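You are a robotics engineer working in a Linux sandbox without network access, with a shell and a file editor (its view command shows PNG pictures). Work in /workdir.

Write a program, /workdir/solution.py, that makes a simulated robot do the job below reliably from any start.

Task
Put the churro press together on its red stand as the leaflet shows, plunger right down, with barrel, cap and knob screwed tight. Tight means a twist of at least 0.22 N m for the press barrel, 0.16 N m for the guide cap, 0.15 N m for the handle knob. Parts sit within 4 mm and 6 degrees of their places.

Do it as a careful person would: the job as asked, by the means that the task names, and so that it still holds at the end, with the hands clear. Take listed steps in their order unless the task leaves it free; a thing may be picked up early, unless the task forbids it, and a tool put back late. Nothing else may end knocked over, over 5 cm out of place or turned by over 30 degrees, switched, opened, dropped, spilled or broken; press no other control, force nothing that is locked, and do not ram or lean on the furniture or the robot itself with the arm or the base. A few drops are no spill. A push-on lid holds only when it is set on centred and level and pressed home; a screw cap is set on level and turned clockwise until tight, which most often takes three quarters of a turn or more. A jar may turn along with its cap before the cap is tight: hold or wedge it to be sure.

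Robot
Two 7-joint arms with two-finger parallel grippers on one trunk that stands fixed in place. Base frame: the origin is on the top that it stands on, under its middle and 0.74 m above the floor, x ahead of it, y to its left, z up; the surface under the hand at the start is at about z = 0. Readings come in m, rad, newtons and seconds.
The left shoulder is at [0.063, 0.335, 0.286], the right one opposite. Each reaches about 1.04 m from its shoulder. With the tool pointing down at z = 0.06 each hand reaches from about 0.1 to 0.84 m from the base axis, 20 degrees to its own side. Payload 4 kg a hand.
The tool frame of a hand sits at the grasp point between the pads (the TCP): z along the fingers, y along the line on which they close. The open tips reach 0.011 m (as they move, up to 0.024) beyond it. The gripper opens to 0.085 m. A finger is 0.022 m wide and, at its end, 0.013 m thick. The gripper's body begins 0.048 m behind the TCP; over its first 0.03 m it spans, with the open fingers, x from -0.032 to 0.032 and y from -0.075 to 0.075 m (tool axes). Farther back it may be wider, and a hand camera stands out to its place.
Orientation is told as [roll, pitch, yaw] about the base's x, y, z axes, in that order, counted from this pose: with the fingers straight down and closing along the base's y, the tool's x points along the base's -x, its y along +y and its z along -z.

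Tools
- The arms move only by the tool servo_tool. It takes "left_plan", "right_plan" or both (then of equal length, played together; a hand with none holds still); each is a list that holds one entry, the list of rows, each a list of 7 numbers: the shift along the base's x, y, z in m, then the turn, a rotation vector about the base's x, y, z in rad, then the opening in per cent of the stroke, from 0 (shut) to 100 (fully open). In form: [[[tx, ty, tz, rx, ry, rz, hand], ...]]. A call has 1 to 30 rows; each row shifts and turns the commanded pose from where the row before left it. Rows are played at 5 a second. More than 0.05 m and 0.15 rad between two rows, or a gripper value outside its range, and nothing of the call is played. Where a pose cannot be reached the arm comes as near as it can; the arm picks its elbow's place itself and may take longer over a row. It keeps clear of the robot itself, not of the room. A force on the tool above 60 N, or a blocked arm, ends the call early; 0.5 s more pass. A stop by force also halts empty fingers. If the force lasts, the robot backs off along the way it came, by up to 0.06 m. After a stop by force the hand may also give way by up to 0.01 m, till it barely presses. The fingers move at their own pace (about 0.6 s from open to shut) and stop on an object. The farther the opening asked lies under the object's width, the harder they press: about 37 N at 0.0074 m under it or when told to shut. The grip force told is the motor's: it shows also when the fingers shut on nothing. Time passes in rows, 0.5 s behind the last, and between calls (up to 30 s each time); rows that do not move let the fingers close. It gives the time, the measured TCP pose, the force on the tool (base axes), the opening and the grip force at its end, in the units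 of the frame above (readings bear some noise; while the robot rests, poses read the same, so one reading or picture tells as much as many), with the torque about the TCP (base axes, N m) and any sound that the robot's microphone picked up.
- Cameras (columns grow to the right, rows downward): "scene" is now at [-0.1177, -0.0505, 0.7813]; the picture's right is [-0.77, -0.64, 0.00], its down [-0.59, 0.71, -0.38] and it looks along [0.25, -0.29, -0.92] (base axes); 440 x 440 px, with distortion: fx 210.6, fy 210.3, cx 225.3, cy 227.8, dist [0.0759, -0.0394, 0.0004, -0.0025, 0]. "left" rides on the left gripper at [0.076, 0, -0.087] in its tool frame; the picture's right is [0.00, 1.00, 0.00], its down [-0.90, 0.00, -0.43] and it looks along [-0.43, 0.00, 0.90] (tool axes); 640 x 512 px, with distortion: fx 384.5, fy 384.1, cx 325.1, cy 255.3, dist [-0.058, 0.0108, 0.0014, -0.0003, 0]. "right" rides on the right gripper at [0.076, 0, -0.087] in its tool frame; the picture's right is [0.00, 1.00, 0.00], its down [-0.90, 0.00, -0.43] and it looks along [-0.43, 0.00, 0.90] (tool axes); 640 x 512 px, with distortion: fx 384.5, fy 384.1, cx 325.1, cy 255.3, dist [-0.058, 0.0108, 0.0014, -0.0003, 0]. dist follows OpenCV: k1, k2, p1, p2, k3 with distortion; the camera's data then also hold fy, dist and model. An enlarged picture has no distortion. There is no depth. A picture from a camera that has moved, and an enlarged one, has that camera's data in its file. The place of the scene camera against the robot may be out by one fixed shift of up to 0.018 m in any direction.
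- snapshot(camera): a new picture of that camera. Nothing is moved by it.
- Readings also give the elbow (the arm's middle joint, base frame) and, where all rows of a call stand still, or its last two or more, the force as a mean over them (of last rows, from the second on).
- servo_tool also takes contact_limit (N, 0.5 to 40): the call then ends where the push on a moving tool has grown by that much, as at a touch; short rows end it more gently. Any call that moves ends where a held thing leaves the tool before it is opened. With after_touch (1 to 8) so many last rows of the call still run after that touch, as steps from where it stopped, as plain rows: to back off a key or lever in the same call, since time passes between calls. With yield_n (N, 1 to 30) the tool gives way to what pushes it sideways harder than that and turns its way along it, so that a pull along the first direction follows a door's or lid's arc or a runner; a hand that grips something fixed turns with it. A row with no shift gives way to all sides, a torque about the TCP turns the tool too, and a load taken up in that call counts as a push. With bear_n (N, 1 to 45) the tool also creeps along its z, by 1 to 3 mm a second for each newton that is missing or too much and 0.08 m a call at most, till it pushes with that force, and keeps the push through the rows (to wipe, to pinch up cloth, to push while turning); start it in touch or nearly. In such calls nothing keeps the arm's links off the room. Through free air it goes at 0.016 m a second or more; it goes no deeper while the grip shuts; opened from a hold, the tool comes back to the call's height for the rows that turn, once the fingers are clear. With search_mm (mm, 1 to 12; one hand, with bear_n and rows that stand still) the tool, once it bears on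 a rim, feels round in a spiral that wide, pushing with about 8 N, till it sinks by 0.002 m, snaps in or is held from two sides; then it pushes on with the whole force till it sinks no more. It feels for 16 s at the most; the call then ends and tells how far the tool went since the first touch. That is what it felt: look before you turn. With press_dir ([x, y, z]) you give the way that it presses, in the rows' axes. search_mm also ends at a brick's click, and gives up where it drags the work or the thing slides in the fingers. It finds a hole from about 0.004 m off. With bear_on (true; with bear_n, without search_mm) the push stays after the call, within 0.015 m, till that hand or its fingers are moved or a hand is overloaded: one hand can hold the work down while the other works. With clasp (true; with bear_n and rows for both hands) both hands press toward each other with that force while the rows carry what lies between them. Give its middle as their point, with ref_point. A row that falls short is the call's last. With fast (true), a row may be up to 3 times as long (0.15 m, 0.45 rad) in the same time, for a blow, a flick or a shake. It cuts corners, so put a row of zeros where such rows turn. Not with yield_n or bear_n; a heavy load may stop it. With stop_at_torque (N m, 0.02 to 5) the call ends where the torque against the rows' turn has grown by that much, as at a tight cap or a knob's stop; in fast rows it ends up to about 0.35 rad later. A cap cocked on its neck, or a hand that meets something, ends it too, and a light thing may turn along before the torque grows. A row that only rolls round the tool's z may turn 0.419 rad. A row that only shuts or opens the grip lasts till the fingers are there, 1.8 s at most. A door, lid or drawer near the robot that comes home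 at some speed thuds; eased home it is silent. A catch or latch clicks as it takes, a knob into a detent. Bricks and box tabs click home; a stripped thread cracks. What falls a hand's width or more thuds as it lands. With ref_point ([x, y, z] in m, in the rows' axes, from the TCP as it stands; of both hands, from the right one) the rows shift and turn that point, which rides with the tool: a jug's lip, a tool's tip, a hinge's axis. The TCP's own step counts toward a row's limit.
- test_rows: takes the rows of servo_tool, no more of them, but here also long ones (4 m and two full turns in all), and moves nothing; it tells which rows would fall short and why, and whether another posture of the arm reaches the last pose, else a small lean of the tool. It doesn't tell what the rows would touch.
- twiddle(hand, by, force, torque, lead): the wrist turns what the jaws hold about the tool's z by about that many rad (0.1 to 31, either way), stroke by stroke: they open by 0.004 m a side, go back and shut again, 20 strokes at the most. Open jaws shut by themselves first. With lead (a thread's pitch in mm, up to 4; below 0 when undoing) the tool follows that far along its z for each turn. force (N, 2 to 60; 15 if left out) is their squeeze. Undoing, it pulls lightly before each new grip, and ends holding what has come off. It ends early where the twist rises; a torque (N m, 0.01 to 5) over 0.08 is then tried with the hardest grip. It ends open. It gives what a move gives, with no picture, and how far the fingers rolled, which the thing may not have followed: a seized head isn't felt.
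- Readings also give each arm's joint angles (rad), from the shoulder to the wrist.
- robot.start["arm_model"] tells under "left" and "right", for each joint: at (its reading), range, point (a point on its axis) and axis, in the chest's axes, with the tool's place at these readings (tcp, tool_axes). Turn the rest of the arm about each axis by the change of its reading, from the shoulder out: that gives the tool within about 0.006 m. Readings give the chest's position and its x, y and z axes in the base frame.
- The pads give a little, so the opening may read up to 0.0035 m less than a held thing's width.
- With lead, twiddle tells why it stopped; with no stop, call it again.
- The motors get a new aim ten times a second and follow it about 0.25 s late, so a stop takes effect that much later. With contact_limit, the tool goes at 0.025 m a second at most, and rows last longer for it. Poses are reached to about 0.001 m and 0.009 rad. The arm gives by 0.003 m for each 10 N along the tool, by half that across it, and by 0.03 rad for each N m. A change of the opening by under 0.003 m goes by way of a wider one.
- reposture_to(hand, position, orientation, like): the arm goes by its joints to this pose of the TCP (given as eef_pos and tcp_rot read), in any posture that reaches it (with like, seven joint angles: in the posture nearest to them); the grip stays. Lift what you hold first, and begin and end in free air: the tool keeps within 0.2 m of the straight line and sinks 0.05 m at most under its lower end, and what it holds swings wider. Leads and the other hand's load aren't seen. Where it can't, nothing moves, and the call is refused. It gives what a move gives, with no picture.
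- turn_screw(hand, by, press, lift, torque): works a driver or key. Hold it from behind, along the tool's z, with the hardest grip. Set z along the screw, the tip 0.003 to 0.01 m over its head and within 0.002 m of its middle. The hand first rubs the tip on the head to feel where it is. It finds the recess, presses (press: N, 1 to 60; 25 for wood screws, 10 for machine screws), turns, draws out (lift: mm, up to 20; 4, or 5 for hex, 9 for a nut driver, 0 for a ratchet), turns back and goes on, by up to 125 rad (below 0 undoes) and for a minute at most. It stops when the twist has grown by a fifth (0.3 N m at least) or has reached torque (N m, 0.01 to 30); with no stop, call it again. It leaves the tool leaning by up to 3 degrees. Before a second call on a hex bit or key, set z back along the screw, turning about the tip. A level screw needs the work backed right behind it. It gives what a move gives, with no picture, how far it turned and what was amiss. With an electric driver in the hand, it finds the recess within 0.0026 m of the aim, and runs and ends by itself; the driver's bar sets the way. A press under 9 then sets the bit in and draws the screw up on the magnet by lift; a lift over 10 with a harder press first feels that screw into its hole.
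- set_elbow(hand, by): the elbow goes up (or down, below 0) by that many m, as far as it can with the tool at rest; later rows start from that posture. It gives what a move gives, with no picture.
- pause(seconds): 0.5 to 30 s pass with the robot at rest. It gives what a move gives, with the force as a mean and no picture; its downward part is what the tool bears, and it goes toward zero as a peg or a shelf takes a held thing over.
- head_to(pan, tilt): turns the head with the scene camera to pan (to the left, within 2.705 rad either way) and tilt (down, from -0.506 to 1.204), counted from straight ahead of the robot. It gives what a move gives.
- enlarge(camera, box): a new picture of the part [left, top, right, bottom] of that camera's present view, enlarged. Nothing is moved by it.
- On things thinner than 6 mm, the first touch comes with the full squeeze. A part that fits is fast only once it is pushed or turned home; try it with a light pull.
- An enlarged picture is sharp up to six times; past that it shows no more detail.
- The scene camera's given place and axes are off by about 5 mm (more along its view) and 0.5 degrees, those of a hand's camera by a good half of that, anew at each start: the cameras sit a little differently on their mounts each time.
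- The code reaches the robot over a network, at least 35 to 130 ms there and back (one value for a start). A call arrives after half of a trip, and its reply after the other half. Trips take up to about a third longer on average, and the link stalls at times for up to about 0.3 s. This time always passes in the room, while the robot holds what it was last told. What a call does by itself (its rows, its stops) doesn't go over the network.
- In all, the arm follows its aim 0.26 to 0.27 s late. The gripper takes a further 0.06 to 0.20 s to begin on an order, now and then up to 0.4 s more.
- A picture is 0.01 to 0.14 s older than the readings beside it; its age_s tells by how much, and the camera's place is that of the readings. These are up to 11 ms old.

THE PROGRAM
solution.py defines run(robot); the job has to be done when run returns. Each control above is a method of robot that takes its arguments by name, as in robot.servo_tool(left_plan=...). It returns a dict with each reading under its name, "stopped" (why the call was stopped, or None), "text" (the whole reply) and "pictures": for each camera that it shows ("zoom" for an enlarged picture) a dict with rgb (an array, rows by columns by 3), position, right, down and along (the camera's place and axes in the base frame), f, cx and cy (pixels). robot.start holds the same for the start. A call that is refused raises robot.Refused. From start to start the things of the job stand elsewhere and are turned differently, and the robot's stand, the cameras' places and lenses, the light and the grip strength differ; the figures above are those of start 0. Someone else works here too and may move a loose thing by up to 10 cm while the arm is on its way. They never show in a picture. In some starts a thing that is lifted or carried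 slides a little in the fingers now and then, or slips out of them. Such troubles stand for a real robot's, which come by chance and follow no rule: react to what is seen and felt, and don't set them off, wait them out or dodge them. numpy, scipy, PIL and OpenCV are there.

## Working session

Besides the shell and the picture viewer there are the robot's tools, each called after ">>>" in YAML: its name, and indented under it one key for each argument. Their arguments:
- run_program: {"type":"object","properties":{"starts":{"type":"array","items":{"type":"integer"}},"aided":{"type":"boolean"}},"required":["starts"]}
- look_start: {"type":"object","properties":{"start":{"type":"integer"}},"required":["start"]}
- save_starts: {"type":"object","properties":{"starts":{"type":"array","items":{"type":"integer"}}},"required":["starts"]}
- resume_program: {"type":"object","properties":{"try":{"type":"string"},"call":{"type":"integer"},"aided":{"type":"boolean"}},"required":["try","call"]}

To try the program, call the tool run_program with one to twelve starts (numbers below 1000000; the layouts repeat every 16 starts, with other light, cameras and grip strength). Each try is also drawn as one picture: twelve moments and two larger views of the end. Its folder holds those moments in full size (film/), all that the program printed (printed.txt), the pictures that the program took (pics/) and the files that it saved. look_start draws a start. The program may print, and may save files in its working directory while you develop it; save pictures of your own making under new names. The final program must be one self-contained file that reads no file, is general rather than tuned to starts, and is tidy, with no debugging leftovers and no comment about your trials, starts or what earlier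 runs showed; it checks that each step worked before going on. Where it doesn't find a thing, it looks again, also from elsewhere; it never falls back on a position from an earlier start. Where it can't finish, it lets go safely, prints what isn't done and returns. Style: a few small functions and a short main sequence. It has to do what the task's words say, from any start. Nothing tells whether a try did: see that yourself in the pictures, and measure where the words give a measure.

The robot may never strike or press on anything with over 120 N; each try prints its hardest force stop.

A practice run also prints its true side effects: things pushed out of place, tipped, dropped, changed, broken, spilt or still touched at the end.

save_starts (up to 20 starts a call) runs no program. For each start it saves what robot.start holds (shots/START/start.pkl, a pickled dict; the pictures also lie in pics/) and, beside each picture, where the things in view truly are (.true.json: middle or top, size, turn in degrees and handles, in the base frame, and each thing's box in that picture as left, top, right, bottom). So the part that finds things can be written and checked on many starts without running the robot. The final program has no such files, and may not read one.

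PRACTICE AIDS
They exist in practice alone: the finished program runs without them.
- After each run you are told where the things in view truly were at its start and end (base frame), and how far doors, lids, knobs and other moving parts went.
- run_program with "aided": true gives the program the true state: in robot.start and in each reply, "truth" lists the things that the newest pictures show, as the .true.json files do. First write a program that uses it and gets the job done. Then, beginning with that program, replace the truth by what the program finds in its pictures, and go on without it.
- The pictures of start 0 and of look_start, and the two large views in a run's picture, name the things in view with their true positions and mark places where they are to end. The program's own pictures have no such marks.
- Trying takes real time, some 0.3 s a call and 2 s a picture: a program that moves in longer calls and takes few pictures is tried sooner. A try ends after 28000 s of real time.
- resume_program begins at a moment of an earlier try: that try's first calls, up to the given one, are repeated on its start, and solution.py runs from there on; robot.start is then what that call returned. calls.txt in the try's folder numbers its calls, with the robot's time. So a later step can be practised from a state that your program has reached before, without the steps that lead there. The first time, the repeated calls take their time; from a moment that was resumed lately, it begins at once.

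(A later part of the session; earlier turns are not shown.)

View /tmp/m.png

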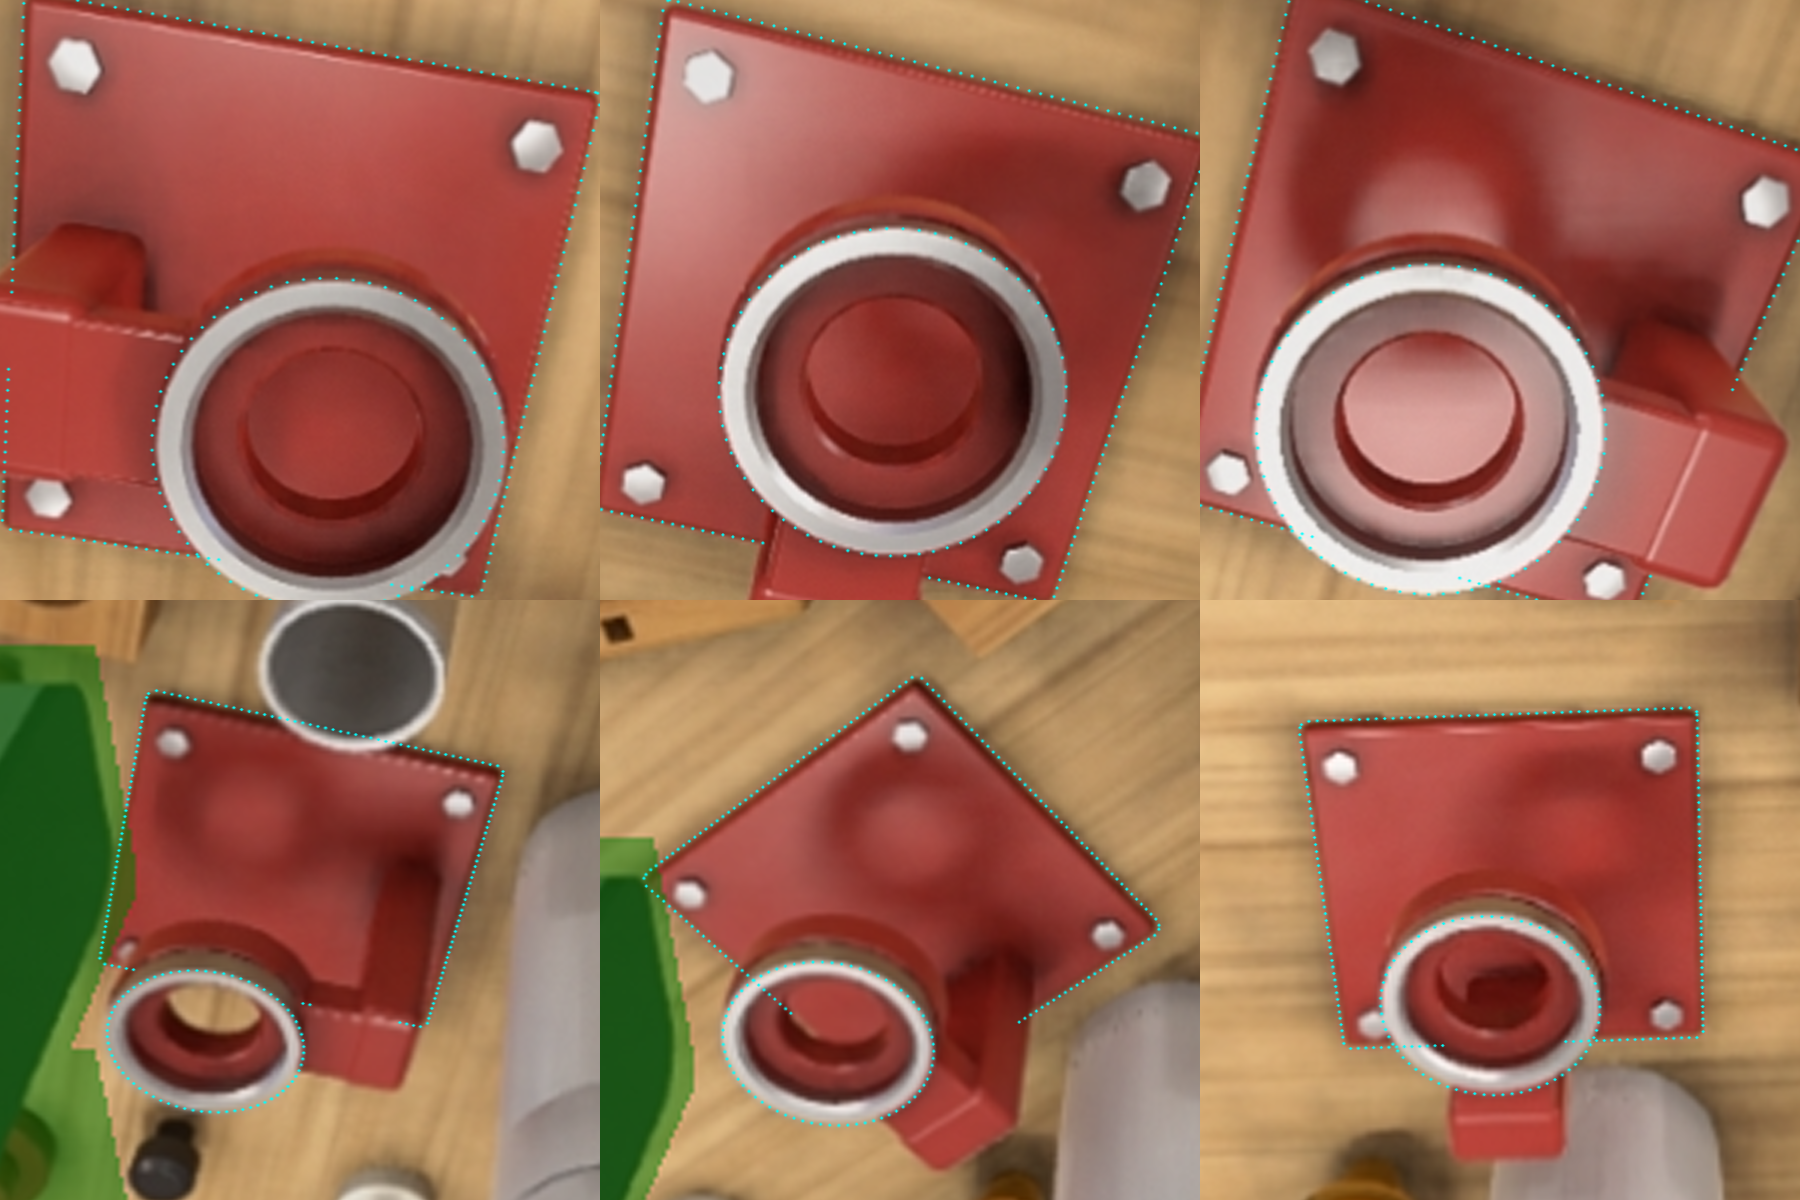

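```bash
cd /workdir; ls; ls dev dev/src; wc -l dev/*.py dev/src/*.py; cat dev/src/a_geom.py
```

```text
dev
pics
runs
shots
solution.py
start0
dev:
kin.py
last.sh
lib0.py
meas.py
mont.py
off.py
src

dev/src:
a_geom.py
b_vision.py
   47 dev/kin.py
   86 dev/lib0.py
   38 dev/meas.py
   12 dev/mont.py
   44 dev/off.py
  234 dev/src/a_geom.py
  156 dev/src/b_vision.py
  617 total
"""Assembles the churro press on its stand: nozzle, barrel, plunger, cap, handle, knob.

The nearer arm finds the parts by fitting their outlines to hand-camera pictures, and sets each
one on the stand's axis by touch. The other hand blocks the handle while the knob is tightened.
"""
import itertools
from dataclasses import dataclass

import cv2
import numpy as np
from scipy import ndimage
from scipy.spatial.transform import Rotation

MM = 0.001
X, Y, UP = np.eye(3)


class Failed(Exception):
    """A step did not work; the message says what was seen or felt."""


# ---------------------------------------------------------------- frames


def spin(axis, angle):
    return cv2.Rodrigues(np.asarray(axis, float) * angle)[0]


def frame(place=(0, 0, 0), axes=np.eye(3)):
    pose = np.eye(4)
    pose[:3, :3], pose[:3, 3] = axes, place
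    return pose


def inverse(pose):
    return frame(-pose[:3, :3].T @ pose[:3, 3], pose[:3, :3].T)


def placed(pose, points):
    return points @ pose[:3, :3].T + pose[:3, 3]


def shifted(pose, shift):
    return frame(pose[:3, 3] + shift, pose[:3, :3])


def turned(pose, axes, about):
    return frame(about + axes @ (pose[:3, 3] - about), axes @ pose[:3, :3])


def unit(v):
    return v / (np.linalg.norm(v, axis=-1, keepdims=True) + 1e-12)


def level(angle):
    return np.array([np.cos(angle), np.sin(angle), 0.0])


def heading(v):
    return np.arctan2(v[1], v[0])


def wrap(angle, period=2 * np.pi):
    return (angle + period / 2) % period - period / 2


def tilt(pose):
    return np.arccos(np.clip(pose[2, 2], -1, 1))


# ---------------------------------------------------------------- shapes (sizes in mm)


def strokes(starts, ends, step):
    """Points and directions along straight lines."""
    points, along = [np.zeros((0, 3))], [np.zeros((0, 3))]
    for a, b in zip(starts, ends):
        count = int(np.linalg.norm(b - a) / step + 0.6)
        points.append(a + np.outer((np.arange(count) + 0.5) / max(count, 1), b - a))
        along.append(np.tile(unit(b - a), (count, 1)))
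    return np.vstack(points), np.vstack(along)


class Turned:
    """A solid of revolution: its profile as (z, r) from foot to top, and the rims that show as edges."""

    def __init__(self, profile, rims=(), sides=True):
        self.z, self.r = np.array(profile).T * MM
        self.rims, self.sides = np.array(rims).reshape(-1, 2) * MM, sides

    def holds(self, points, skin):
        z, r = points[..., 2], np.hypot(points[..., 0], points[..., 1])
        return (z > self.z[0] + skin) & (z < self.z[-1] - skin) & (r < np.interp(z, self.z, self.r) - skin)

    def distance(self, points):
        z, r = points[..., 2, None], np.hypot(points[..., 0], points[..., 1])[..., None]
        over = np.maximum(self.z[:-1] - z, z - self.z[1:])
        out = r - np.maximum(self.r[:-1], self.r[1:])
        gap = np.hypot(np.maximum(over, 0), np.maximum(out, 0)) + np.minimum(np.maximum(over, out), 0)
        return gap.min(-1)

    def edges(self, eye, step):
        starts, ends = [], []
        for z0, z1, r0, r1 in zip(self.z, self.z[1:], self.r, self.r[1:]):
            if self.sides and z1 - z0 > 2 * MM:
                cosine = (r0 + (r1 - r0) / (z1 - z0) * (eye[2] - z0)) / (np.hypot(eye[0], eye[1]) + 1e-9)
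                for side in (-1, 1) if abs(cosine) < 1 else ():
                    out = level(heading(eye) + side * np.arccos(cosine))
                    starts.append(r0 * out + z0 * UP)
                    ends.append(r1 * out + z1 * UP)
        found = [strokes(starts, ends, step)]
        for z, r in self.rims:
            a = np.linspace(0, 2 * np.pi, max(int(2 * np.pi * r / step), 8), endpoint=False)
            found.append((np.c_[r * np.cos(a), r * np.sin(a), z + 0 * a], np.c_[-np.sin(a), np.cos(a), 0 * a]))
        return [np.vstack(part) for part in zip(*found)]

    def skin(self, step):
        rings = [(z, np.interp(z, self.z, self.r)) for z in np.arange(self.z[0], self.z[-1], 2 * step)]
        return Turned([(0, 0), (1, 0)], np.array(rings + list(zip(self.z, self.r))) / MM, False).edges(UP, step)[0]


class Block:
    """A box between two corners, with rounded edges and with lines drawn on it."""

    def __init__(self, low, high, rounding=0.0, lines=(), sides=True):
        low, high = np.array(low) * MM, np.array(high) * MM
        self.middle, self.half, self.rounding = (low + high) / 2, (high - low) / 2, rounding * MM
        self.lines, self.sides = np.array(lines).reshape(-1, 2, 3) * MM, sides
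        self.corners = self.middle + self.half * np.array(list(itertools.product((-1, 1), repeat=3)))

    def holds(self, points, skin):
        return self.distance(points) < -skin

    def distance(self, points):
        over = np.abs(points - self.middle) - self.half + self.rounding
        return np.linalg.norm(np.maximum(over, 0), axis=-1) + np.minimum(over.max(-1), 0) - self.rounding

    def edges(self, eye, step):
        core, eye = self.half - self.rounding, eye - self.middle
        starts, ends = list(self.lines[:, 0]), list(self.lines[:, 1])
        for i, a, b in itertools.product(range(3), (-1, 1), (-1, 1)) if self.sides else ():
            j, k = (i + 1) % 3, (i + 2) % 3
            if (a * eye[j] > core[j]) != (b * eye[k] > core[k]):
                centre, out, half = np.zeros((3, 3))
                centre[j], centre[k], half[i] = a * core[j], b * core[k], core[i]
                out[j], out[k] = a * abs(eye[k] - centre[k]), b * abs(eye[j] - centre[j])
                centre += self.middle + self.rounding * unit(out)
                starts.append(centre - half)
                ends.append(centre + half)
        return strokes(starts, ends, step)

    def skin(self, step):
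        ticks = [np.linspace(-h, h, int(np.ceil(2 * h / step)) + 1) for h in self.half]
        grid = np.stack(np.meshgrid(*ticks), -1).reshape(-1, 3)
        return self.middle + grid[(np.abs(grid) > self.half - 1e-6).any(1)]


def square(half, z):
    corners = [(half, half, z), (-half, half, z), (-half, -half, z), (half, -half, z)]
    return list(zip(corners, corners[1:] + corners[:1]))


SHAPES = {
    "stand": [
        Block((-84, -70, 0), (56, 70, 7), 1),
        Turned([(72, 37), (87, 37), (87, 34.5), (96, 34.5)], [(96, 34.3)], sides=False),
        Block((-65, -19, 7), (-34, 19, 87), sides=False),
    ],
    "nozzle": [
        Turned(
            [(0, 11.5), (30, 17.5), (30, 26.3), (33, 26.3), (33, 22.7), (47.5, 22.7), (49, 21.2)],
            [(0, 11.5), (30, 26.3), (33, 26.3), (47.5, 22.7), (49, 19.3)],
        )
    ],
    "barrel": [Turned([(0, 27), (115, 27)], [(0, 27), (115, 27), (115, 24)])],
    "plunger": [
        Turned(
            [(0, 23.5), (12, 23.5), (12, 6), (138, 6), (138, 5.5), (156, 5.5), (156, 3), (165, 3)],
            [(0, 23.5), (12, 23.5)],
        )
    ],
    "cap": [Turned([(0, 31.5), (13, 31.5), (13, 19), (29, 19)], [(0, 31.5), (13, 31.5), (29, 19), (29, 6.6)])],
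    "handle": [Block((-65, -11, 0), (65, 11, 19), 5, square(5, 19) + square(5, 0))],
    "knob": [
        Turned(
            [(0, 8.8), (11, 8.8), (14, 14.8), (25.5, 14.8), (29, 11)],
            [(0, 8.8), (14, 14.8), (25.5, 14.8), (29, 11)],
        )
    ],
    "rest": [Block((-34, -34, 0), (34, 34, 34), 0.5, square(34, 34)), Turned([(0, 18), (34, 18)], [(34, 18)], False)],
}
RAY_STEPS = np.geomspace(1.0, 170, 16) * MM


def outline(shape, pose, eye, step):
    """Points and directions of the edges that show from the eye's place."""
    eye = placed(inverse(pose), eye)
    points, along = [np.vstack(part) for part in zip(*(solid.edges(eye, step) for solid in shape))]
    rays = points[:, None] + unit(eye - points)[:, None] * RAY_STEPS[:, None]
    seen = ~np.any([solid.holds(rays, 0.2 * MM).any(1) for solid in shape], axis=0)
    return placed(pose, points[seen]), along[seen] @ pose[:3, :3].T


def distance(shape, pose, points):
    local = placed(inverse(pose), points)
    return np.min([solid.distance(local) for solid in shape], axis=0)


def reach_of_tips(width):
    """How far the fingertips stand beyond the grasp point at this opening."""
    return 0.011 + 0.93 * (np.sqrt(0.0571**2 - (width / 2 - 0.0049) ** 2) - 0.043)


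def hand_shape(width):
    """The gripper in its tool frame; the two finger ends come first."""
    w, tip = width / MM / 2, reach_of_tips(width) / MM
    sided = [
        ((-11, w, tip - 38), (11, w + 13, tip)),
        ((-15, w + 2, tip - 55), (15, w + 30, tip - 36)),
        ((-19, w * 0.6 + 1, tip - 72), (19, w + 16, tip - 46)),
        ((-14, 58, -92), (14, 75, -31)),
    ]
    blocks = [
        Block((low[0], min(s * low[1], s * high[1]), low[2]), (high[0], max(s * low[1], s * high[1]), high[2]))
        for low, high in sided
        for s in (1, -1)
    ]
    return blocks + [
        Block((-19, -36, -100), (19, 36, -47)),
        Block((-55, -16, -118), (96, 16, -82)),
        Block((30, -47, -165), (78, 47, -140)),
        Turned([(-330, 39), (-100, 39)]),
    ]
```

```bash
cd /workdir; cat dev/src/b_vision.py; cat dev/off.py; cat /tmp/t1.py
```

```text
# ---------------------------------------------------------------- pictures


class View:
    """One undistorted hand-camera picture; `mount` is the shared correction of the camera's given pose."""

    def __init__(self, picture, tool, width, mount):
        self.lens = np.array([[picture["f"], 0, picture["cx"]], [0, picture.get("fy", picture["f"]), picture["cy"]], UP])
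        self.rgb = cv2.undistort(np.ascontiguousarray(picture["rgb"]), self.lens, np.array(picture.get("dist", [0.0] * 5)))
        axes = np.array([picture["right"], picture["down"], picture["along"]]).T
        self.given = frame(picture["position"], Rotation.from_matrix(axes).as_matrix())
        self.tool, self.width, self.mount = tool, width, mount
        self.mask_fingers()

    @property
    def pose(self):
        return self.given @ self.mount

    @property
    def eye(self):
        return self.pose[:3, 3]

    def project(self, points):
        local = placed(inverse(self.pose), points)
        return (local / np.maximum(local[..., 2:], 0.01)) @ self.lens[:2].T

    def mask_fingers(self):
        self.clear = np.zeros(self.rgb.shape[:2], np.uint8)
        self.clear[4:-4, 4:-4] = 1
        for block in hand_shape(self.width)[:9]:
            hull = cv2.convexHull(self.project(placed(self.tool, block.corners)).round().astype(np.int32))
            cv2.fillConvexPoly(self.clear, hull, 0)
        self.clear = cv2.erode(self.clear, np.ones((9, 9), np.uint8))

    def slopes(self, blur=0.7):
        smooth = cv2.GaussianBlur(self.rgb.astype(np.float32), (0, 0), blur)
        return cv2.Scharr(smooth, -1, 1, 0, scale=1 / 32), cv2.Scharr(smooth, -1, 0, 1, scale=1 / 32)

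    def normals(self, points, along):
        pixels = self.project(points)
        return pixels, unit(self.project(points + along * MM) - pixels)[:, ::-1] * (1, -1)


def sample(image, pixels, mode=cv2.INTER_LINEAR):
    return cv2.remap(image, np.ascontiguousarray(pixels, np.float32), None, mode)


def nearest_edges(view, slopes, points, along, reach):
    """For each outline point: its normal in the picture, and the offset and strength of the edge found along it."""
    pixels, normals = view.normals(points, along)
    offsets = np.arange(-reach - 1, reach + 1.01, 0.5)
    lines = pixels[:, None] + offsets[:, None] * normals[:, None]
    gx, gy = (sample(slope, lines) for slope in slopes)
    nx, ny = normals.T[..., None, None]
    power = np.linalg.norm(gx * nx + gy * ny, axis=-1)
    askew = np.linalg.norm(gy * nx - gx * ny, axis=-1)[:, 1:-1]
    before, here, after = power[:, :-2], power[:, 1:-1], power[:, 2:]
    peaks = (here >= before) & (here > after) & (askew < 0.5 * here + 0.5)
    merit = peaks * here / (here + 12) * np.exp(-0.5 * (offsets[1:-1] / (0.7 * reach)) ** 2)
    best = np.arange(len(points)), merit.argmax(1)
    between = 0.25 * (before - after)[best] / np.minimum((before + after - 2 * here)[best], -1e-6)
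    clear = sample(view.clear, pixels[:, None], cv2.INTER_NEAREST)[:, 0] > 0
    return normals, offsets[1:-1][best[1]] + np.clip(between, -0.5, 0.5), (here * peaks)[best] * clear, clear


def edge_equations(view, slopes, shape, pose, reach):
    """Linear equations for a small move of the thing (6) and of the camera on its mount (6), and the edges' support."""
    step = max(1.2 * MM, np.linalg.norm(view.eye - pose[:3, 3]) * 0.008)
    points, along = outline(shape, pose, view.eye, step)
    normals, offsets, power, clear = nearest_edges(view, slopes, points, along, reach)
    local = placed(inverse(view.pose), points)
    pull = np.c_[normals, -(normals * local[:, :2]).sum(1) / local[:, 2]] * view.lens[0, 0] / local[:, 2:]
    push = pull @ view.pose[:3, :3].T
    rows = np.c_[push, np.cross(points - pose[:3, 3], push), -pull, -np.cross(local, pull)]
    firm = power**2 / (power**2 + 5.0**2)
    weights = firm / (1 + (offsets / (0.35 * reach)) ** 2) ** 2
    return rows, offsets, weights, (firm * np.exp(-0.5 * offsets**2)).sum() / (clear.sum() + 0.2 * len(points))


def nudged(pose, move):
    return frame(pose[:3, 3] + move[:3], spin(move[3:], 1.0) @ pose[:3, :3])


def fit(shape, pose, views, slack, reaches=(5, 4, 3, 2, 2, 1.5), mount_slack=None):
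    """Moves the shape onto the edges in the pictures. `slack` (6 x n) spans the moves that are expected.

    With `mount_slack` the camera's mount is corrected as well. Returns the pose and each picture's support.
    """
    slopes = [view.slopes() for view in views]
    basis = np.zeros((12, slack.shape[1] + 6))
    basis[:6, :-6] = slack
    if mount_slack is not None:
        basis[6:, -6:] = np.diag(mount_slack)
    total = np.zeros(basis.shape[1])
    for reach in reaches:
        parts = [edge_equations(view, slope, shape, pose, reach) for view, slope in zip(views, slopes)]
        rows, offsets, weights = (np.concatenate([part[i] for part in parts]) for i in range(3))
        rows = rows @ basis
        move = np.linalg.solve(rows.T * weights @ rows + np.eye(len(total)), rows.T * weights @ offsets - total)
        total += move
        pose = nudged(pose, basis[:6] @ move)
        views[0].mount[:] = views[0].mount @ nudged(np.eye(4), basis[6:] @ move)
    return pose, np.array([part[3] for part in parts])


ON_TABLE = np.diag([0.01, 0.01, 0, 0, 0, 0.2])[:, [0, 1, 5]]


# ---------------------------------------------------------------- finding things on the table

TILE, CELL = 0.096, 0.004


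def edge_field(view):
    """Each pixel's edge direction as a doubled angle, of length 0 (plain) to 1 (sharp edge)."""
    gx, gy = view.slopes(1.0)
    xx, xy, yy = ((a * b).sum(-1) for a, b in ((gx, gx), (gx, gy), (gy, gy)))
    field = np.dstack([xx - yy, 2 * xy]) * (view.clear / (xx + yy + 6.0**2))[..., None]
    return cv2.GaussianBlur(field.astype(np.float32), (0, 0), 0.8)


def tile_scores(shape, pose, view, field):
    """How well the outline lies on edges for each small shift of the pose along the table."""
    points, along = outline(shape, pose, view.eye, 0.007)
    pixels, (nx, ny) = (pair := view.normals(points, along))[0], pair[1].T
    ticks = np.arange(-TILE / 2, TILE / 2 - 1e-6, CELL, dtype=np.float32)[:, None, None]
    dx, dy = (((view.project(points + axis * 0.03) - view.project(points - axis * 0.03)) / 0.06).astype("f4") for axis in (X, Y))
    grid = (pixels.astype("f4") + ticks * dx)[:, None] + ticks * dy
    found = sample(field, grid.reshape(-1, len(points), 2)).reshape(len(ticks), len(ticks), -1)
    return found @ np.c_[nx * nx - ny * ny, 2 * nx * ny].astype("f4").ravel() / len(points)


def best_views(scores):
    """One score from several pictures: a thing has to show in two or three of them."""
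    weights = np.array([1.0, 1.0, 0.5])[: len(scores)]
    return np.tensordot(weights / weights.sum(), -np.sort(-np.asarray(scores), axis=0)[: len(weights)], 1)


def candidates(shape, attitudes, views, tiles, count=6):
    """The likeliest poses on the table, for the given attitudes (poses over the origin)."""
    fields, found = [edge_field(view) for view in views], []
    for tile in tiles:
        sighted = [(v, f) for v, f in zip(views, fields) if (np.abs(v.project(tile) - v.lens[:2, 2]) < (340, 280)).all()]
        for attitude in attitudes if sighted else ():
            pose = shifted(attitude, tile)
            scores = [tile_scores(shape, pose, view, field) for view, field in sighted]
            scores = best_views(scores + [0 * scores[0]] * (min(len(views), 3) - len(scores)))
            i, j = np.unravel_index(scores.argmax(), scores.shape)
            found.append((scores[i, j], shifted(pose, np.array([i * CELL - TILE / 2, j * CELL - TILE / 2, 0]))))
    chosen = []
    for score, pose in sorted(found, key=lambda item: -item[0]):
        if len(chosen) < count and all(np.abs(pose - other)[:3].dot([0.03, 0.03, 0.03, 1]).max() > 0.015 for _, other in chosen):
            chosen.append((score, pose))
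    return chosen

import sys,pickle,glob,time,numpy as np,cv2,os
def load():
    g={'__name__':'sol'}
    import types; m=types.ModuleType('sol'); sys.modules['sol']=m
    for f in sorted(glob.glob('/workdir/dev/src/[a-y]_*.py')): exec(compile(open(f).read(),f,'exec'),m.__dict__)
    return m
S=load()
NAMES={'star nozzle':'nozzle','press barrel':'barrel','plunger':'plunger','guide cap':'cap','cross handle':'handle','handle knob':'knob','nozzle rest':'rest'}
from scipy.spatial.transform import Rotation as Rot
def toolT(r,h='right'): return S.frame(r[h+'_eef_pos'],Rot.from_euler('xyz',r[h+'_tcp_rot']).as_matrix()@np.diag([-1.,1,-1]))
def views_of(run,h='right'):
    L=pickle.load(open(glob.glob(f'/workdir/runs/{run}*/log.pkl')[0],'rb')); mount=np.eye(4); V=[];T={};last=None
    for n,k,r in L:
        if h+'_eef_pos' in r: last=r
        for t in r.get('truth',[]): T.setdefault(NAMES.get(t['name'],t['name']),t)
        if h in r.get('pictures',{}) and last is not None:
            v=S.View(r['pictures'][h],toolT(last,h),last[h+'_width'],mount); v.truth={NAMES.get(t['name'],t['name']):t for t in r.get('truth',[])}; V.append(v)
    return V,T
def tpose(t): return S.frame([t['centre'][0],t['centre'][1],t['foot_top_z'][0]],S.spin(S.UP,np.radians(t['yaw'])))
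def draw(v,things,scale=2,box=None):
    im=v.rgb.copy(); im[v.clear==0]=im[v.clear==0]//2+np.array([0,60,0],np.uint8)
    im=cv2.resize(im,None,fx=scale,fy=scale,interpolation=cv2.INTER_CUBIC); allp=[]
    for name,pose in things:
        P,A=S.outline(S.SHAPES[name],pose,v.eye,0.003); uv=v.project(P); allp.append(uv)
        for u in ((uv+.5)*scale-.5):
            if abs(u).max()<1e4: cv2.circle(im,tuple(int(x*16) for x in u),14,(0,255,255),-1,cv2.LINE_AA,4)
    if box:
        c=(np.vstack(allp).min(0)+np.vstack(allp).max(0))/2*scale
        im=cv2.getRectSubPix(im,(box,box),(float(c[0]),float(c[1])))
    return im
def tile(ims,out='/tmp/m.png',W=1800):
    rows=[[]];w=0
    for i in ims:
        if w+i.shape[1]>W and rows[-1]: rows.append([]);w=0
        rows[-1].append(i);w+=i.shape[1]
    H=sum(max(i.shape[0] for i in r) for r in rows); M=np.zeros((H,max(sum(i.shape[1] for i in r) for r in rows),3),np.uint8);y=0
    for r in rows:
        x=0
        for i in r: M[y:y+i.shape[0],x:x+i.shape[1]]=i;x+=i.shape[1]
        y+=max(i.shape[0] for i in r)
    cv2.imwrite(out,M[...,::-1])
RUNS=[os.path.basename(d) for d in sorted(glob.glob('/workdir/runs/018*')+glob.glob('/workdir/runs/020*'))]
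def ring_of(T):
    y=T['rest']['centre'][1]; return np.array([0.158,-0.55,0]) if y<-0.6 else np.array([0.208,-0.25 if y>-0.4 else -0.30,0])
import sys; sys.path.insert(0,'/workdir/dev')
from off import *
for run in RUNS:
    V,T=views_of(run); pose=S.frame(ring_of(T))
    rel=S.inverse(V[0].tool)@V[0].given
    ms=np.array([3e-3]*3+[0.006]*3)
    t=time.time()
    pose,sup=S.fit(S.SHAPES['stand'],pose,V,S.ON_TABLE,(12,10,8,6,4,3,2,2,1.5,1.5),ms)
    m=V[0].mount; tr=S.inverse(V[0].tool)@V[0].pose
    print(run,(pose[:2,3]*1e3).round(2),round(np.degrees(S.heading(pose[:3,0])),2),'given',(rel[:3,3]*1e3).round(1),'true',(tr[:3,3]*1e3).round(1),np.degrees(Rot.from_matrix(m[:3,:3]).as_rotvec()).round(2),sup.round(2),round(time.time()-t,1))
    if run.endswith('40'):
        for v in V: v.mask_fingers()
        tile([draw(v,[('stand',pose)],3,600) for v in V[-3:]]+[draw(v,[('stand',pose)],4,600) for v in V[1:4]])
```

```bash
cd /workdir; cat dev/kin.py dev/lib0.py; cat dev/mont.py; cat dev/last.sh
```

```text
import numpy as np
from scipy.spatial.transform import Rotation as Rot
def axrot(a,t):
    K=np.array([[0,-a[2],a[1]],[a[2],0,-a[0]],[-a[1],a[0],0]])
    return np.eye(3)+np.sin(t)*K+(1-np.cos(t))*K@K
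class Kin:
    def __init__(s,start,h):
        m=start['arm_model'][h]; s.at=np.array(m['at']); s.rng=np.array(m['range'])
        C=np.array(start['chest axes']).T; c=np.array(start['chest position'])
        s.pt=np.array(m['point'])@C.T+c; s.ax=np.array(m['axis'])@C.T; s.ax/=np.linalg.norm(s.ax,axis=1)[:,None]
        s.tcp=C@np.array(m['tcp'])+c; s.R=C@np.array(m['tool_axes']).T
    def fk(s,q):
        R=np.eye(3);t=np.zeros(3);P=[];A=[]
        for i in range(7):
            P.append(R@s.pt[i]+t);A.append(R@s.ax[i])
            Ri=axrot(s.ax[i],q[i]-s.at[i]); t=t+R@(s.pt[i]-Ri@s.pt[i]); R=R@Ri
        return R@s.tcp+t,R@s.R,np.array(P),np.array(A)
    def setup(s):
        p,R,P,A=s.fk(np.zeros(7)); s.sign=np.sign([A[i][1 if i%2 else 2] for i in range(7)])
        s.S=np.array([P[0][0],P[0][1],P[1][2]]); s.L=(P[3][2]-P[1][2],P[5][2]-P[3][2],p[2]-P[5][2]); s.Rz=R
    def ik(s,p,R,swivel=0.0):
        """all postures (<=4) for this pose with the elbow swung by swivel from its top place"""
        if not hasattr(s,'S'): s.setup()
        a,b,c=s.L; W=np.array(p)-c*R[:,2]-s.S; d=np.linalg.norm(W)
        ce=(d*d-a*a-b*b)/(2*a*b)
        if abs(ce)>1: return []
        a4=np.arccos(ce); w=W/d; up=np.array([0,0,1.])-w*w[2]; up/=np.linalg.norm(up); up=axrot(w,swivel)@up
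        al=np.arccos((a*a+d*d-b*b)/(2*a*d)); u=np.cos(al)*w+np.sin(al)*up
        y=np.cross(up,w); M=np.c_[np.cross(y,u),y,u]
        N=(M@axrot([0,1,0],a4)).T@R@s.Rz.T
        def zyz(M):
            b=np.arccos(np.clip(M[2,2],-1,1)); a=np.arctan2(M[1,2],M[0,2]); c=np.arctan2(M[2,1],-M[2,0])
            return [(a,b,c),(a+np.pi,-b,c+np.pi)]
        out=[]
        for sh in zyz(M):
            for wr in zyz(N):
                q=np.array([*sh,a4,*wr])*s.sign; q=(q+np.pi)%(2*np.pi)-np.pi
                out.append(q)
        return out
    def margin(s,q): return np.minimum(q-s.rng[:,0],s.rng[:,1]-q)
    def best(s,p,R,near=None):
        c=[]
        for sw in (0,.3,-.3,.6,-.6):
            for q in s.ik(p,R,sw):
                m=s.margin(q).min()
                if m>0.02: c.append((abs(sw)+0.3*(abs(q[2])+abs(q[4]))+ (0.1*np.abs(q-near).sum() if near is not None else 0)-2*min(m,0.2),q))
        return min(c,key=lambda t:t[0])[1] if c else None
import numpy as np, pickle
from scipy.spatial.transform import Rotation as Rot
R0 = np.diag([-1.0, 1.0, -1.0])
def toolR(rpy): return Rot.from_euler('xyz', rpy).as_matrix() @ R0
def rpy(R): return Rot.from_matrix(R @ R0.T).as_euler('xyz')
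class Bot:
    def __init__(s, robot):
        s.r = robot; s.last = robot.start; s.grip = {'left':100.,'right':100.}; s.n=0; s.log=[]
    def call(s, name, **k):
        r = getattr(s.r, name)(**k); s.n+=1
        if 'left_eef_pos' in r: s.last = r
        s.log.append((name,k,{a:b for a,b in r.items()}))
        return r
    def pose(s, h): return np.array(s.last[h+'_eef_pos']), toolR(s.last[h+'_tcp_rot'])
    def rows(s, h, p=None, R=None, grip=None, step=0.045, astep=0.14):
        p0,Ra = s.pose(h)
        p = p0 if p is None else np.array(p,float); R = Ra if R is None else R
        if grip is not None: s.grip[h]=grip
        d = p-p0; w = Rot.from_matrix(R@Ra.T).as_rotvec()
        n = int(max(1,np.ceil(np.linalg.norm(d)/step),np.ceil(np.linalg.norm(w)/astep)))
        return [[*(d/n).tolist(),*(w/n).tolist(),s.grip[h]]]*n
    def play(s,h,rows,**k):
        for i in range(0,len(rows),30):
            r = s.call('servo_tool', **{h+'_plan':[rows[i:i+30]]}, **k)
            if r['stopped']: print('STOP',r['stopped']); break
        return r
    def move(s,h,p=None,R=None,grip=None,step=0.045,astep=0.14,**k):
        r = s.play(h,s.rows(h,p,R,grip,step,astep),**k); s.show(h); return r
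    def show(s,h):
        l=s.last
        print(s.n,h,'t',l['time_s'],l[h+'_eef_pos'],l[h+'_tcp_rot'],'F',l[h+'_ft_force'],'T',l[h+'_ft_torque'],'w',l[h+'_width'],'g',l[h+'_gripper_force'],'q',l[h+'_joint angles'])
    def save(s): pickle.dump(s.log,open('log.pkl','wb'))
def look_R(along, right):
    """tool rotation so that the hand camera looks along `along` with picture right `right`"""
    a=np.array(along,float);a/=np.linalg.norm(a); r=np.array(right,float); r-=a*(a@r); r/=np.linalg.norm(r); d=np.cross(a,r)
    Ct=np.array([[0,1,0],[-0.9021,0,-0.4316],[-0.4316,0,0.9021]]).T
    return np.array([r,d,a]).T@Ct.T
CAM=np.array([0.076,0,-0.087])
def proj(c,P):
    d=np.atleast_2d(np.array(P,float))-c['position']; z=d@c['along']; x=d@c['right']/z; y=d@c['down']/z
    if 'dist' in c:
        k1,k2,p1,p2,k3=c['dist']; r2=x*x+y*y; k=1+k1*r2+k2*r2*r2+k3*r2**3
        x,y=x*k+2*p1*x*y+p2*(r2+2*x*x), y*k+p1*(r2+2*y*y)+2*p2*x*y
    return np.c_[c['f']*x+c['cx'],c.get('fy',c['f'])*y+c['cy']]
def zoom_at(b,h,c,P,half):
    u,v=proj(c,P)[0]; r=half*c['f']/np.linalg.norm(np.array(P)-c['position']); r=max(r,43)
    box=[int(max(0,u-r*1.25)),int(max(0,v-r)),int(min(640,u+r*1.25)),int(min(512,v+r))]
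    try: return b.call('enlarge',camera=h,box=box)
    except Exception as e: print('zoom refused',box,e)
def goto(b,h,p,R):
    if not hasattr(b,'kin'): b.kin={k:Kin(b.r.start,k) for k in ('left','right')}
    q=b.kin[h].best(p,R,np.array(b.last[h+'_joint angles']))
    if q is None: print('NO IK',p); return None
    try: r=b.call('reposture_to',hand=h,position=np.array(p).tolist(),orientation=rpy(R).tolist(),like=q.tolist())
    except Exception as e: print('refused',p,q.round(2),e); return None
    b.show(h); return r
def tip(w): return 0.011+0.93*(np.sqrt(0.0571**2-(0.0376-(0.085-w)/2)**2)-0.043)
def down(yaw,tilt=0.0): return Rot.from_euler('z',yaw).as_matrix()@toolR([0,tilt,0])
def truth(b,name):
    for n,k,r in b.log[::-1]+[(0,0,b.r.start)]:
        for t in r.get('truth',[]) if isinstance(r.get('truth'),list) else []:
            if t['name']==name: return t
def snap(b,h,zoom=None,half=0.05):
    r=b.call('snapshot',camera=h); c=r['pictures'][h]
    if zoom is not None: zoom_at(b,h,c,zoom,half)
    return r
def txt(r):
    print('   |', ' | '.join(l for l in r['text'].split('\n') if not l.startswith(('left_','right_','chest','head','time_s'))))
def rel(b,h,d,yaw=0,n=1,grip=None,**k):
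    if grip is not None: b.grip[h]=grip
    r=b.call('servo_tool',**{h+'_plan':[[[d[0]/n,d[1]/n,d[2]/n,0,0,yaw/n,b.grip[h]]]*n]},**k); b.show(h); txt(r); return r
def fine(b,h,p,R,n=2,tol=0.0003):
    for i in range(n):
        p0,Ra=b.pose(h); e=np.linalg.norm(np.array(p)-p0); a=np.linalg.norm(Rot.from_matrix(R@Ra.T).as_rotvec())
        if e<tol and a<0.004: break
        b.move(h,p,R)
def pick(b,h,p,R,open_=80,lift=0.1):
    p=np.array(p,float)
    b.move(h,p-R[:,2]*0.05,R,grip=open_); b.move(h,p,R,step=0.02); fine(b,h,p,R)
    rel(b,h,[0,0,0],grip=0)
    b.move(h,p+[0,0,lift],R)
def fine(b,h,p,R,n=3,tol=0.0005):
    for i in range(n):
        p0,Ra=b.pose(h); e=np.array(p)-p0
        if np.linalg.norm(e)<tol: break
        b.play(h,[[*(0.6*e),0,0,0,b.grip[h]]]); b.show(h)
import sys
from PIL import Image
def mont(files,out,cols=3,scale=1.0):
    ims=[Image.open(f).convert('RGB') for f in files]
    ims=[i.resize((int(i.width*scale),int(i.height*scale)),Image.LANCZOS) for i in ims]
    w=max(i.width for i in ims);h=max(i.height for i in ims)
    rows=(len(ims)+cols-1)//cols
    M=Image.new('RGB',(w*cols,h*rows))
    for k,i in enumerate(ims): M.paste(i,(w*(k%cols),h*(k//cols)))
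    M.save(out)
if __name__=='__main__':
    mont(sys.argv[4:],sys.argv[1],int(sys.argv[2]),float(sys.argv[3]))
#!/bin/bash
cd /workdir; d=$(ls -d runs/* | tail -1); echo $d; grep -v '^   | right joints allow[^|]*$' $d/printed.txt | sed 's/ q \[.*//; s/right joints allow[^|]*|//; s/the force on the tool changed by.*/CONTACT/' | cut -c1-${1:-260}; python3 dev/mont.py /tmp/m.png 4 0.65 $(ls $d/pics/*.png | tail -16); tail -1 $d/calls.txt; date
```

```bash
cd /workdir; python3 /tmp/t1.py; ls start0/pics; ls runs | tr '\n' ' '
```

```text
018_start16 [ 208.15 -300.59] 0.11 given [ 76.8  -0.1 -85.6] true [ 79.1  -0.  -89.1] [-0.27  0.05 -0.23] [0.47 0.63 0.66 0.64 0.53 0.56 0.67 0.59] 0.3
018_start17 [ 157.32 -550.09] -0.07 given [ 76.4   0.3 -85.7] true [ 74.3   1.  -90.1] [ 0.26  0.   -0.06] [0.58 0.64 0.62 0.41 0.58 0.6  0.6  0.5 ] 0.3
018_start18 [ 207.63 -300.53] -0.03 given [ 76.6  -0.3 -85.2] true [ 75.1  -0.3 -89. ] [-0.08  0.38  0.1 ] [0.55 0.65 0.66 0.7  0.58 0.61 0.71 0.58] 0.3
018_start21 [ 158.29 -550.12] 0.12 given [ 75.8  -0.5 -85.6] true [ 76.4   1.7 -84.4] [-0.07 -0.19 -0.07] [0.64 0.62 0.66 0.52 0.56 0.64 0.6  0.5 ] 0.3
018_start22 [ 207.94 -300.23] -0.14 given [ 76.6  -0.4 -85.3] true [ 76.8  -4.2 -93.6] [-0.22 -0.04 -0.1 ] [0.47 0.44 0.68 0.74 0.65 0.52 0.67 0.6 ] 0.3
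018_start28 [ 158.54 -550.59] -0.03 given [ 76.6  -0.1 -85.6] true [ 72.7   1.8 -84.8] [-0.07 -0.16 -0.2 ] [0.61 0.62 0.67 0.56 0.62 0.65 0.6  0.57] 0.3
020_start35 [ 158.6  -550.27] -0.13 given [ 76.7  -0.3 -85.6] true [ 78.9  -0.7 -85.6] [0.04 0.26 0.09] [0.52 0.63 0.66 0.52 0.54 0.52 0.66 0.57 0.57] 0.3
020_start36 [ 157.82 -550.35] -0.11 given [ 76.7  -0.1 -85.4] true [ 77.3   4.2 -86.7] [-0.13 -0.09  0.01] [0.56 0.62 0.65 0.5  0.59 0.44 0.64 0.61 0.51] 0.3
020_start37 [ 157.76 -550.67] 0.15 given [ 76.9  -0.3 -85. ] true [ 79.8  -0.2 -92. ] [-0.18  0.14 -0.08] [0.52 0.56 0.65 0.51 0.5  0.45 0.61 0.62 0.5 ] 0.3
020_start38 [ 206.78 -300.91] 0.06 given [ 76.5   0.3 -85.5] true [ 79.1  -1.2 -90.7] [ 0.32 -0.13 -0.16] [0.38 0.41 0.54 0.58 0.65 0.56 0.29 0.42 0.36] 0.3
020_start39 [ 206.71 -249.92] 0.33 given [ 76.2   0.2 -85.5] true [ 77.4  -1.4 -91.3] [0.02 0.99 0.19] [0.3  0.55 0.52 0.61 0.53 0.61 0.38 0.27 0.37] 0.3
020_start40 [ 207.97 -300.64] 0.12 given [ 76.8  -0.2 -85. ] true [ 80.1   0.2 -89.4] [ 0.22 -0.01  0.05] [0.59 0.65 0.72 0.68 0.72 0.67 0.61 0.73 0.67] 0.3
020_start41 [ 158.34 -549.93] 0.12 given [ 76.1  -0.6 -85.5] true [ 76.3   1.9 -85. ] [0.16 0.01 0.09] [0.48 0.55 0.6  0.56 0.51 0.48 0.65 0.58 0.52] 0.3
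020_start42 [ 207.01 -300.23] 0.03 given [ 76.9  -0.3 -85.5] true [ 75.   -2.5 -92.8] [-0.15  0.51 -0.14] [0.47 0.62 0.68 0.7  0.71 0.61 0.51 0.55 0.58] 0.3
020_start43 [ 157.77 -550.21] 0.31 given [ 76.2  -0.6 -85. ] true [ 76.5  -3.1 -91.8] [ 1.    0.39 -0.39] [0.27 0.34 0.51 0.43 0.4  0.28 0.38 0.34 0.36] 0.3
020_start45 [ 157.28 -549.55] 0.19 given [ 75.9   0.1 -84.9] true [ 73.5   2.  -88.3] [ 0.11 -0.05 -0.33] [0.49 0.58 0.65 0.54 0.55 0.48 0.57 0.61 0.49] 0.3
020_start46 [ 208.14 -300.64] 0.15 given [ 76.6  -0.4 -85.9] true [ 74.6   0.2 -87.6] [-0.08 -0.1   0.08] [0.57 0.65 0.68 0.67 0.7  0.58 0.5  0.67 0.6 ] 0.3
020_start47 [ 207.15 -300.41] 0.16 given [ 75.9  -0.3 -85.3] true [ 75.9  -2.  -89.9] [ 0.79 -0.17 -0.21] [0.51 0.51 0.71 0.71 0.65 0.61 0.37 0.47 0.48] 0.3
000_left.json
000_left.png
000_right.json
000_right.png
000_scene.json
000_scene.png
002_start1 003_start2 004_start3 005_start13 006_start13 007_start5 008_start5 009_start5 010_start12 011_start12 012_start12 013_start12 014_start12 015_start12 016_start12 017_start12 018_start16 018_start17 018_start18 018_start21 018_start22 018_start28 019_start33 020_start35 020_start36 020_start37 020_start38 020_start39 020_start40 020_start41 020_start42 020_start43 020_start45 020_start46 020_start47 
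```

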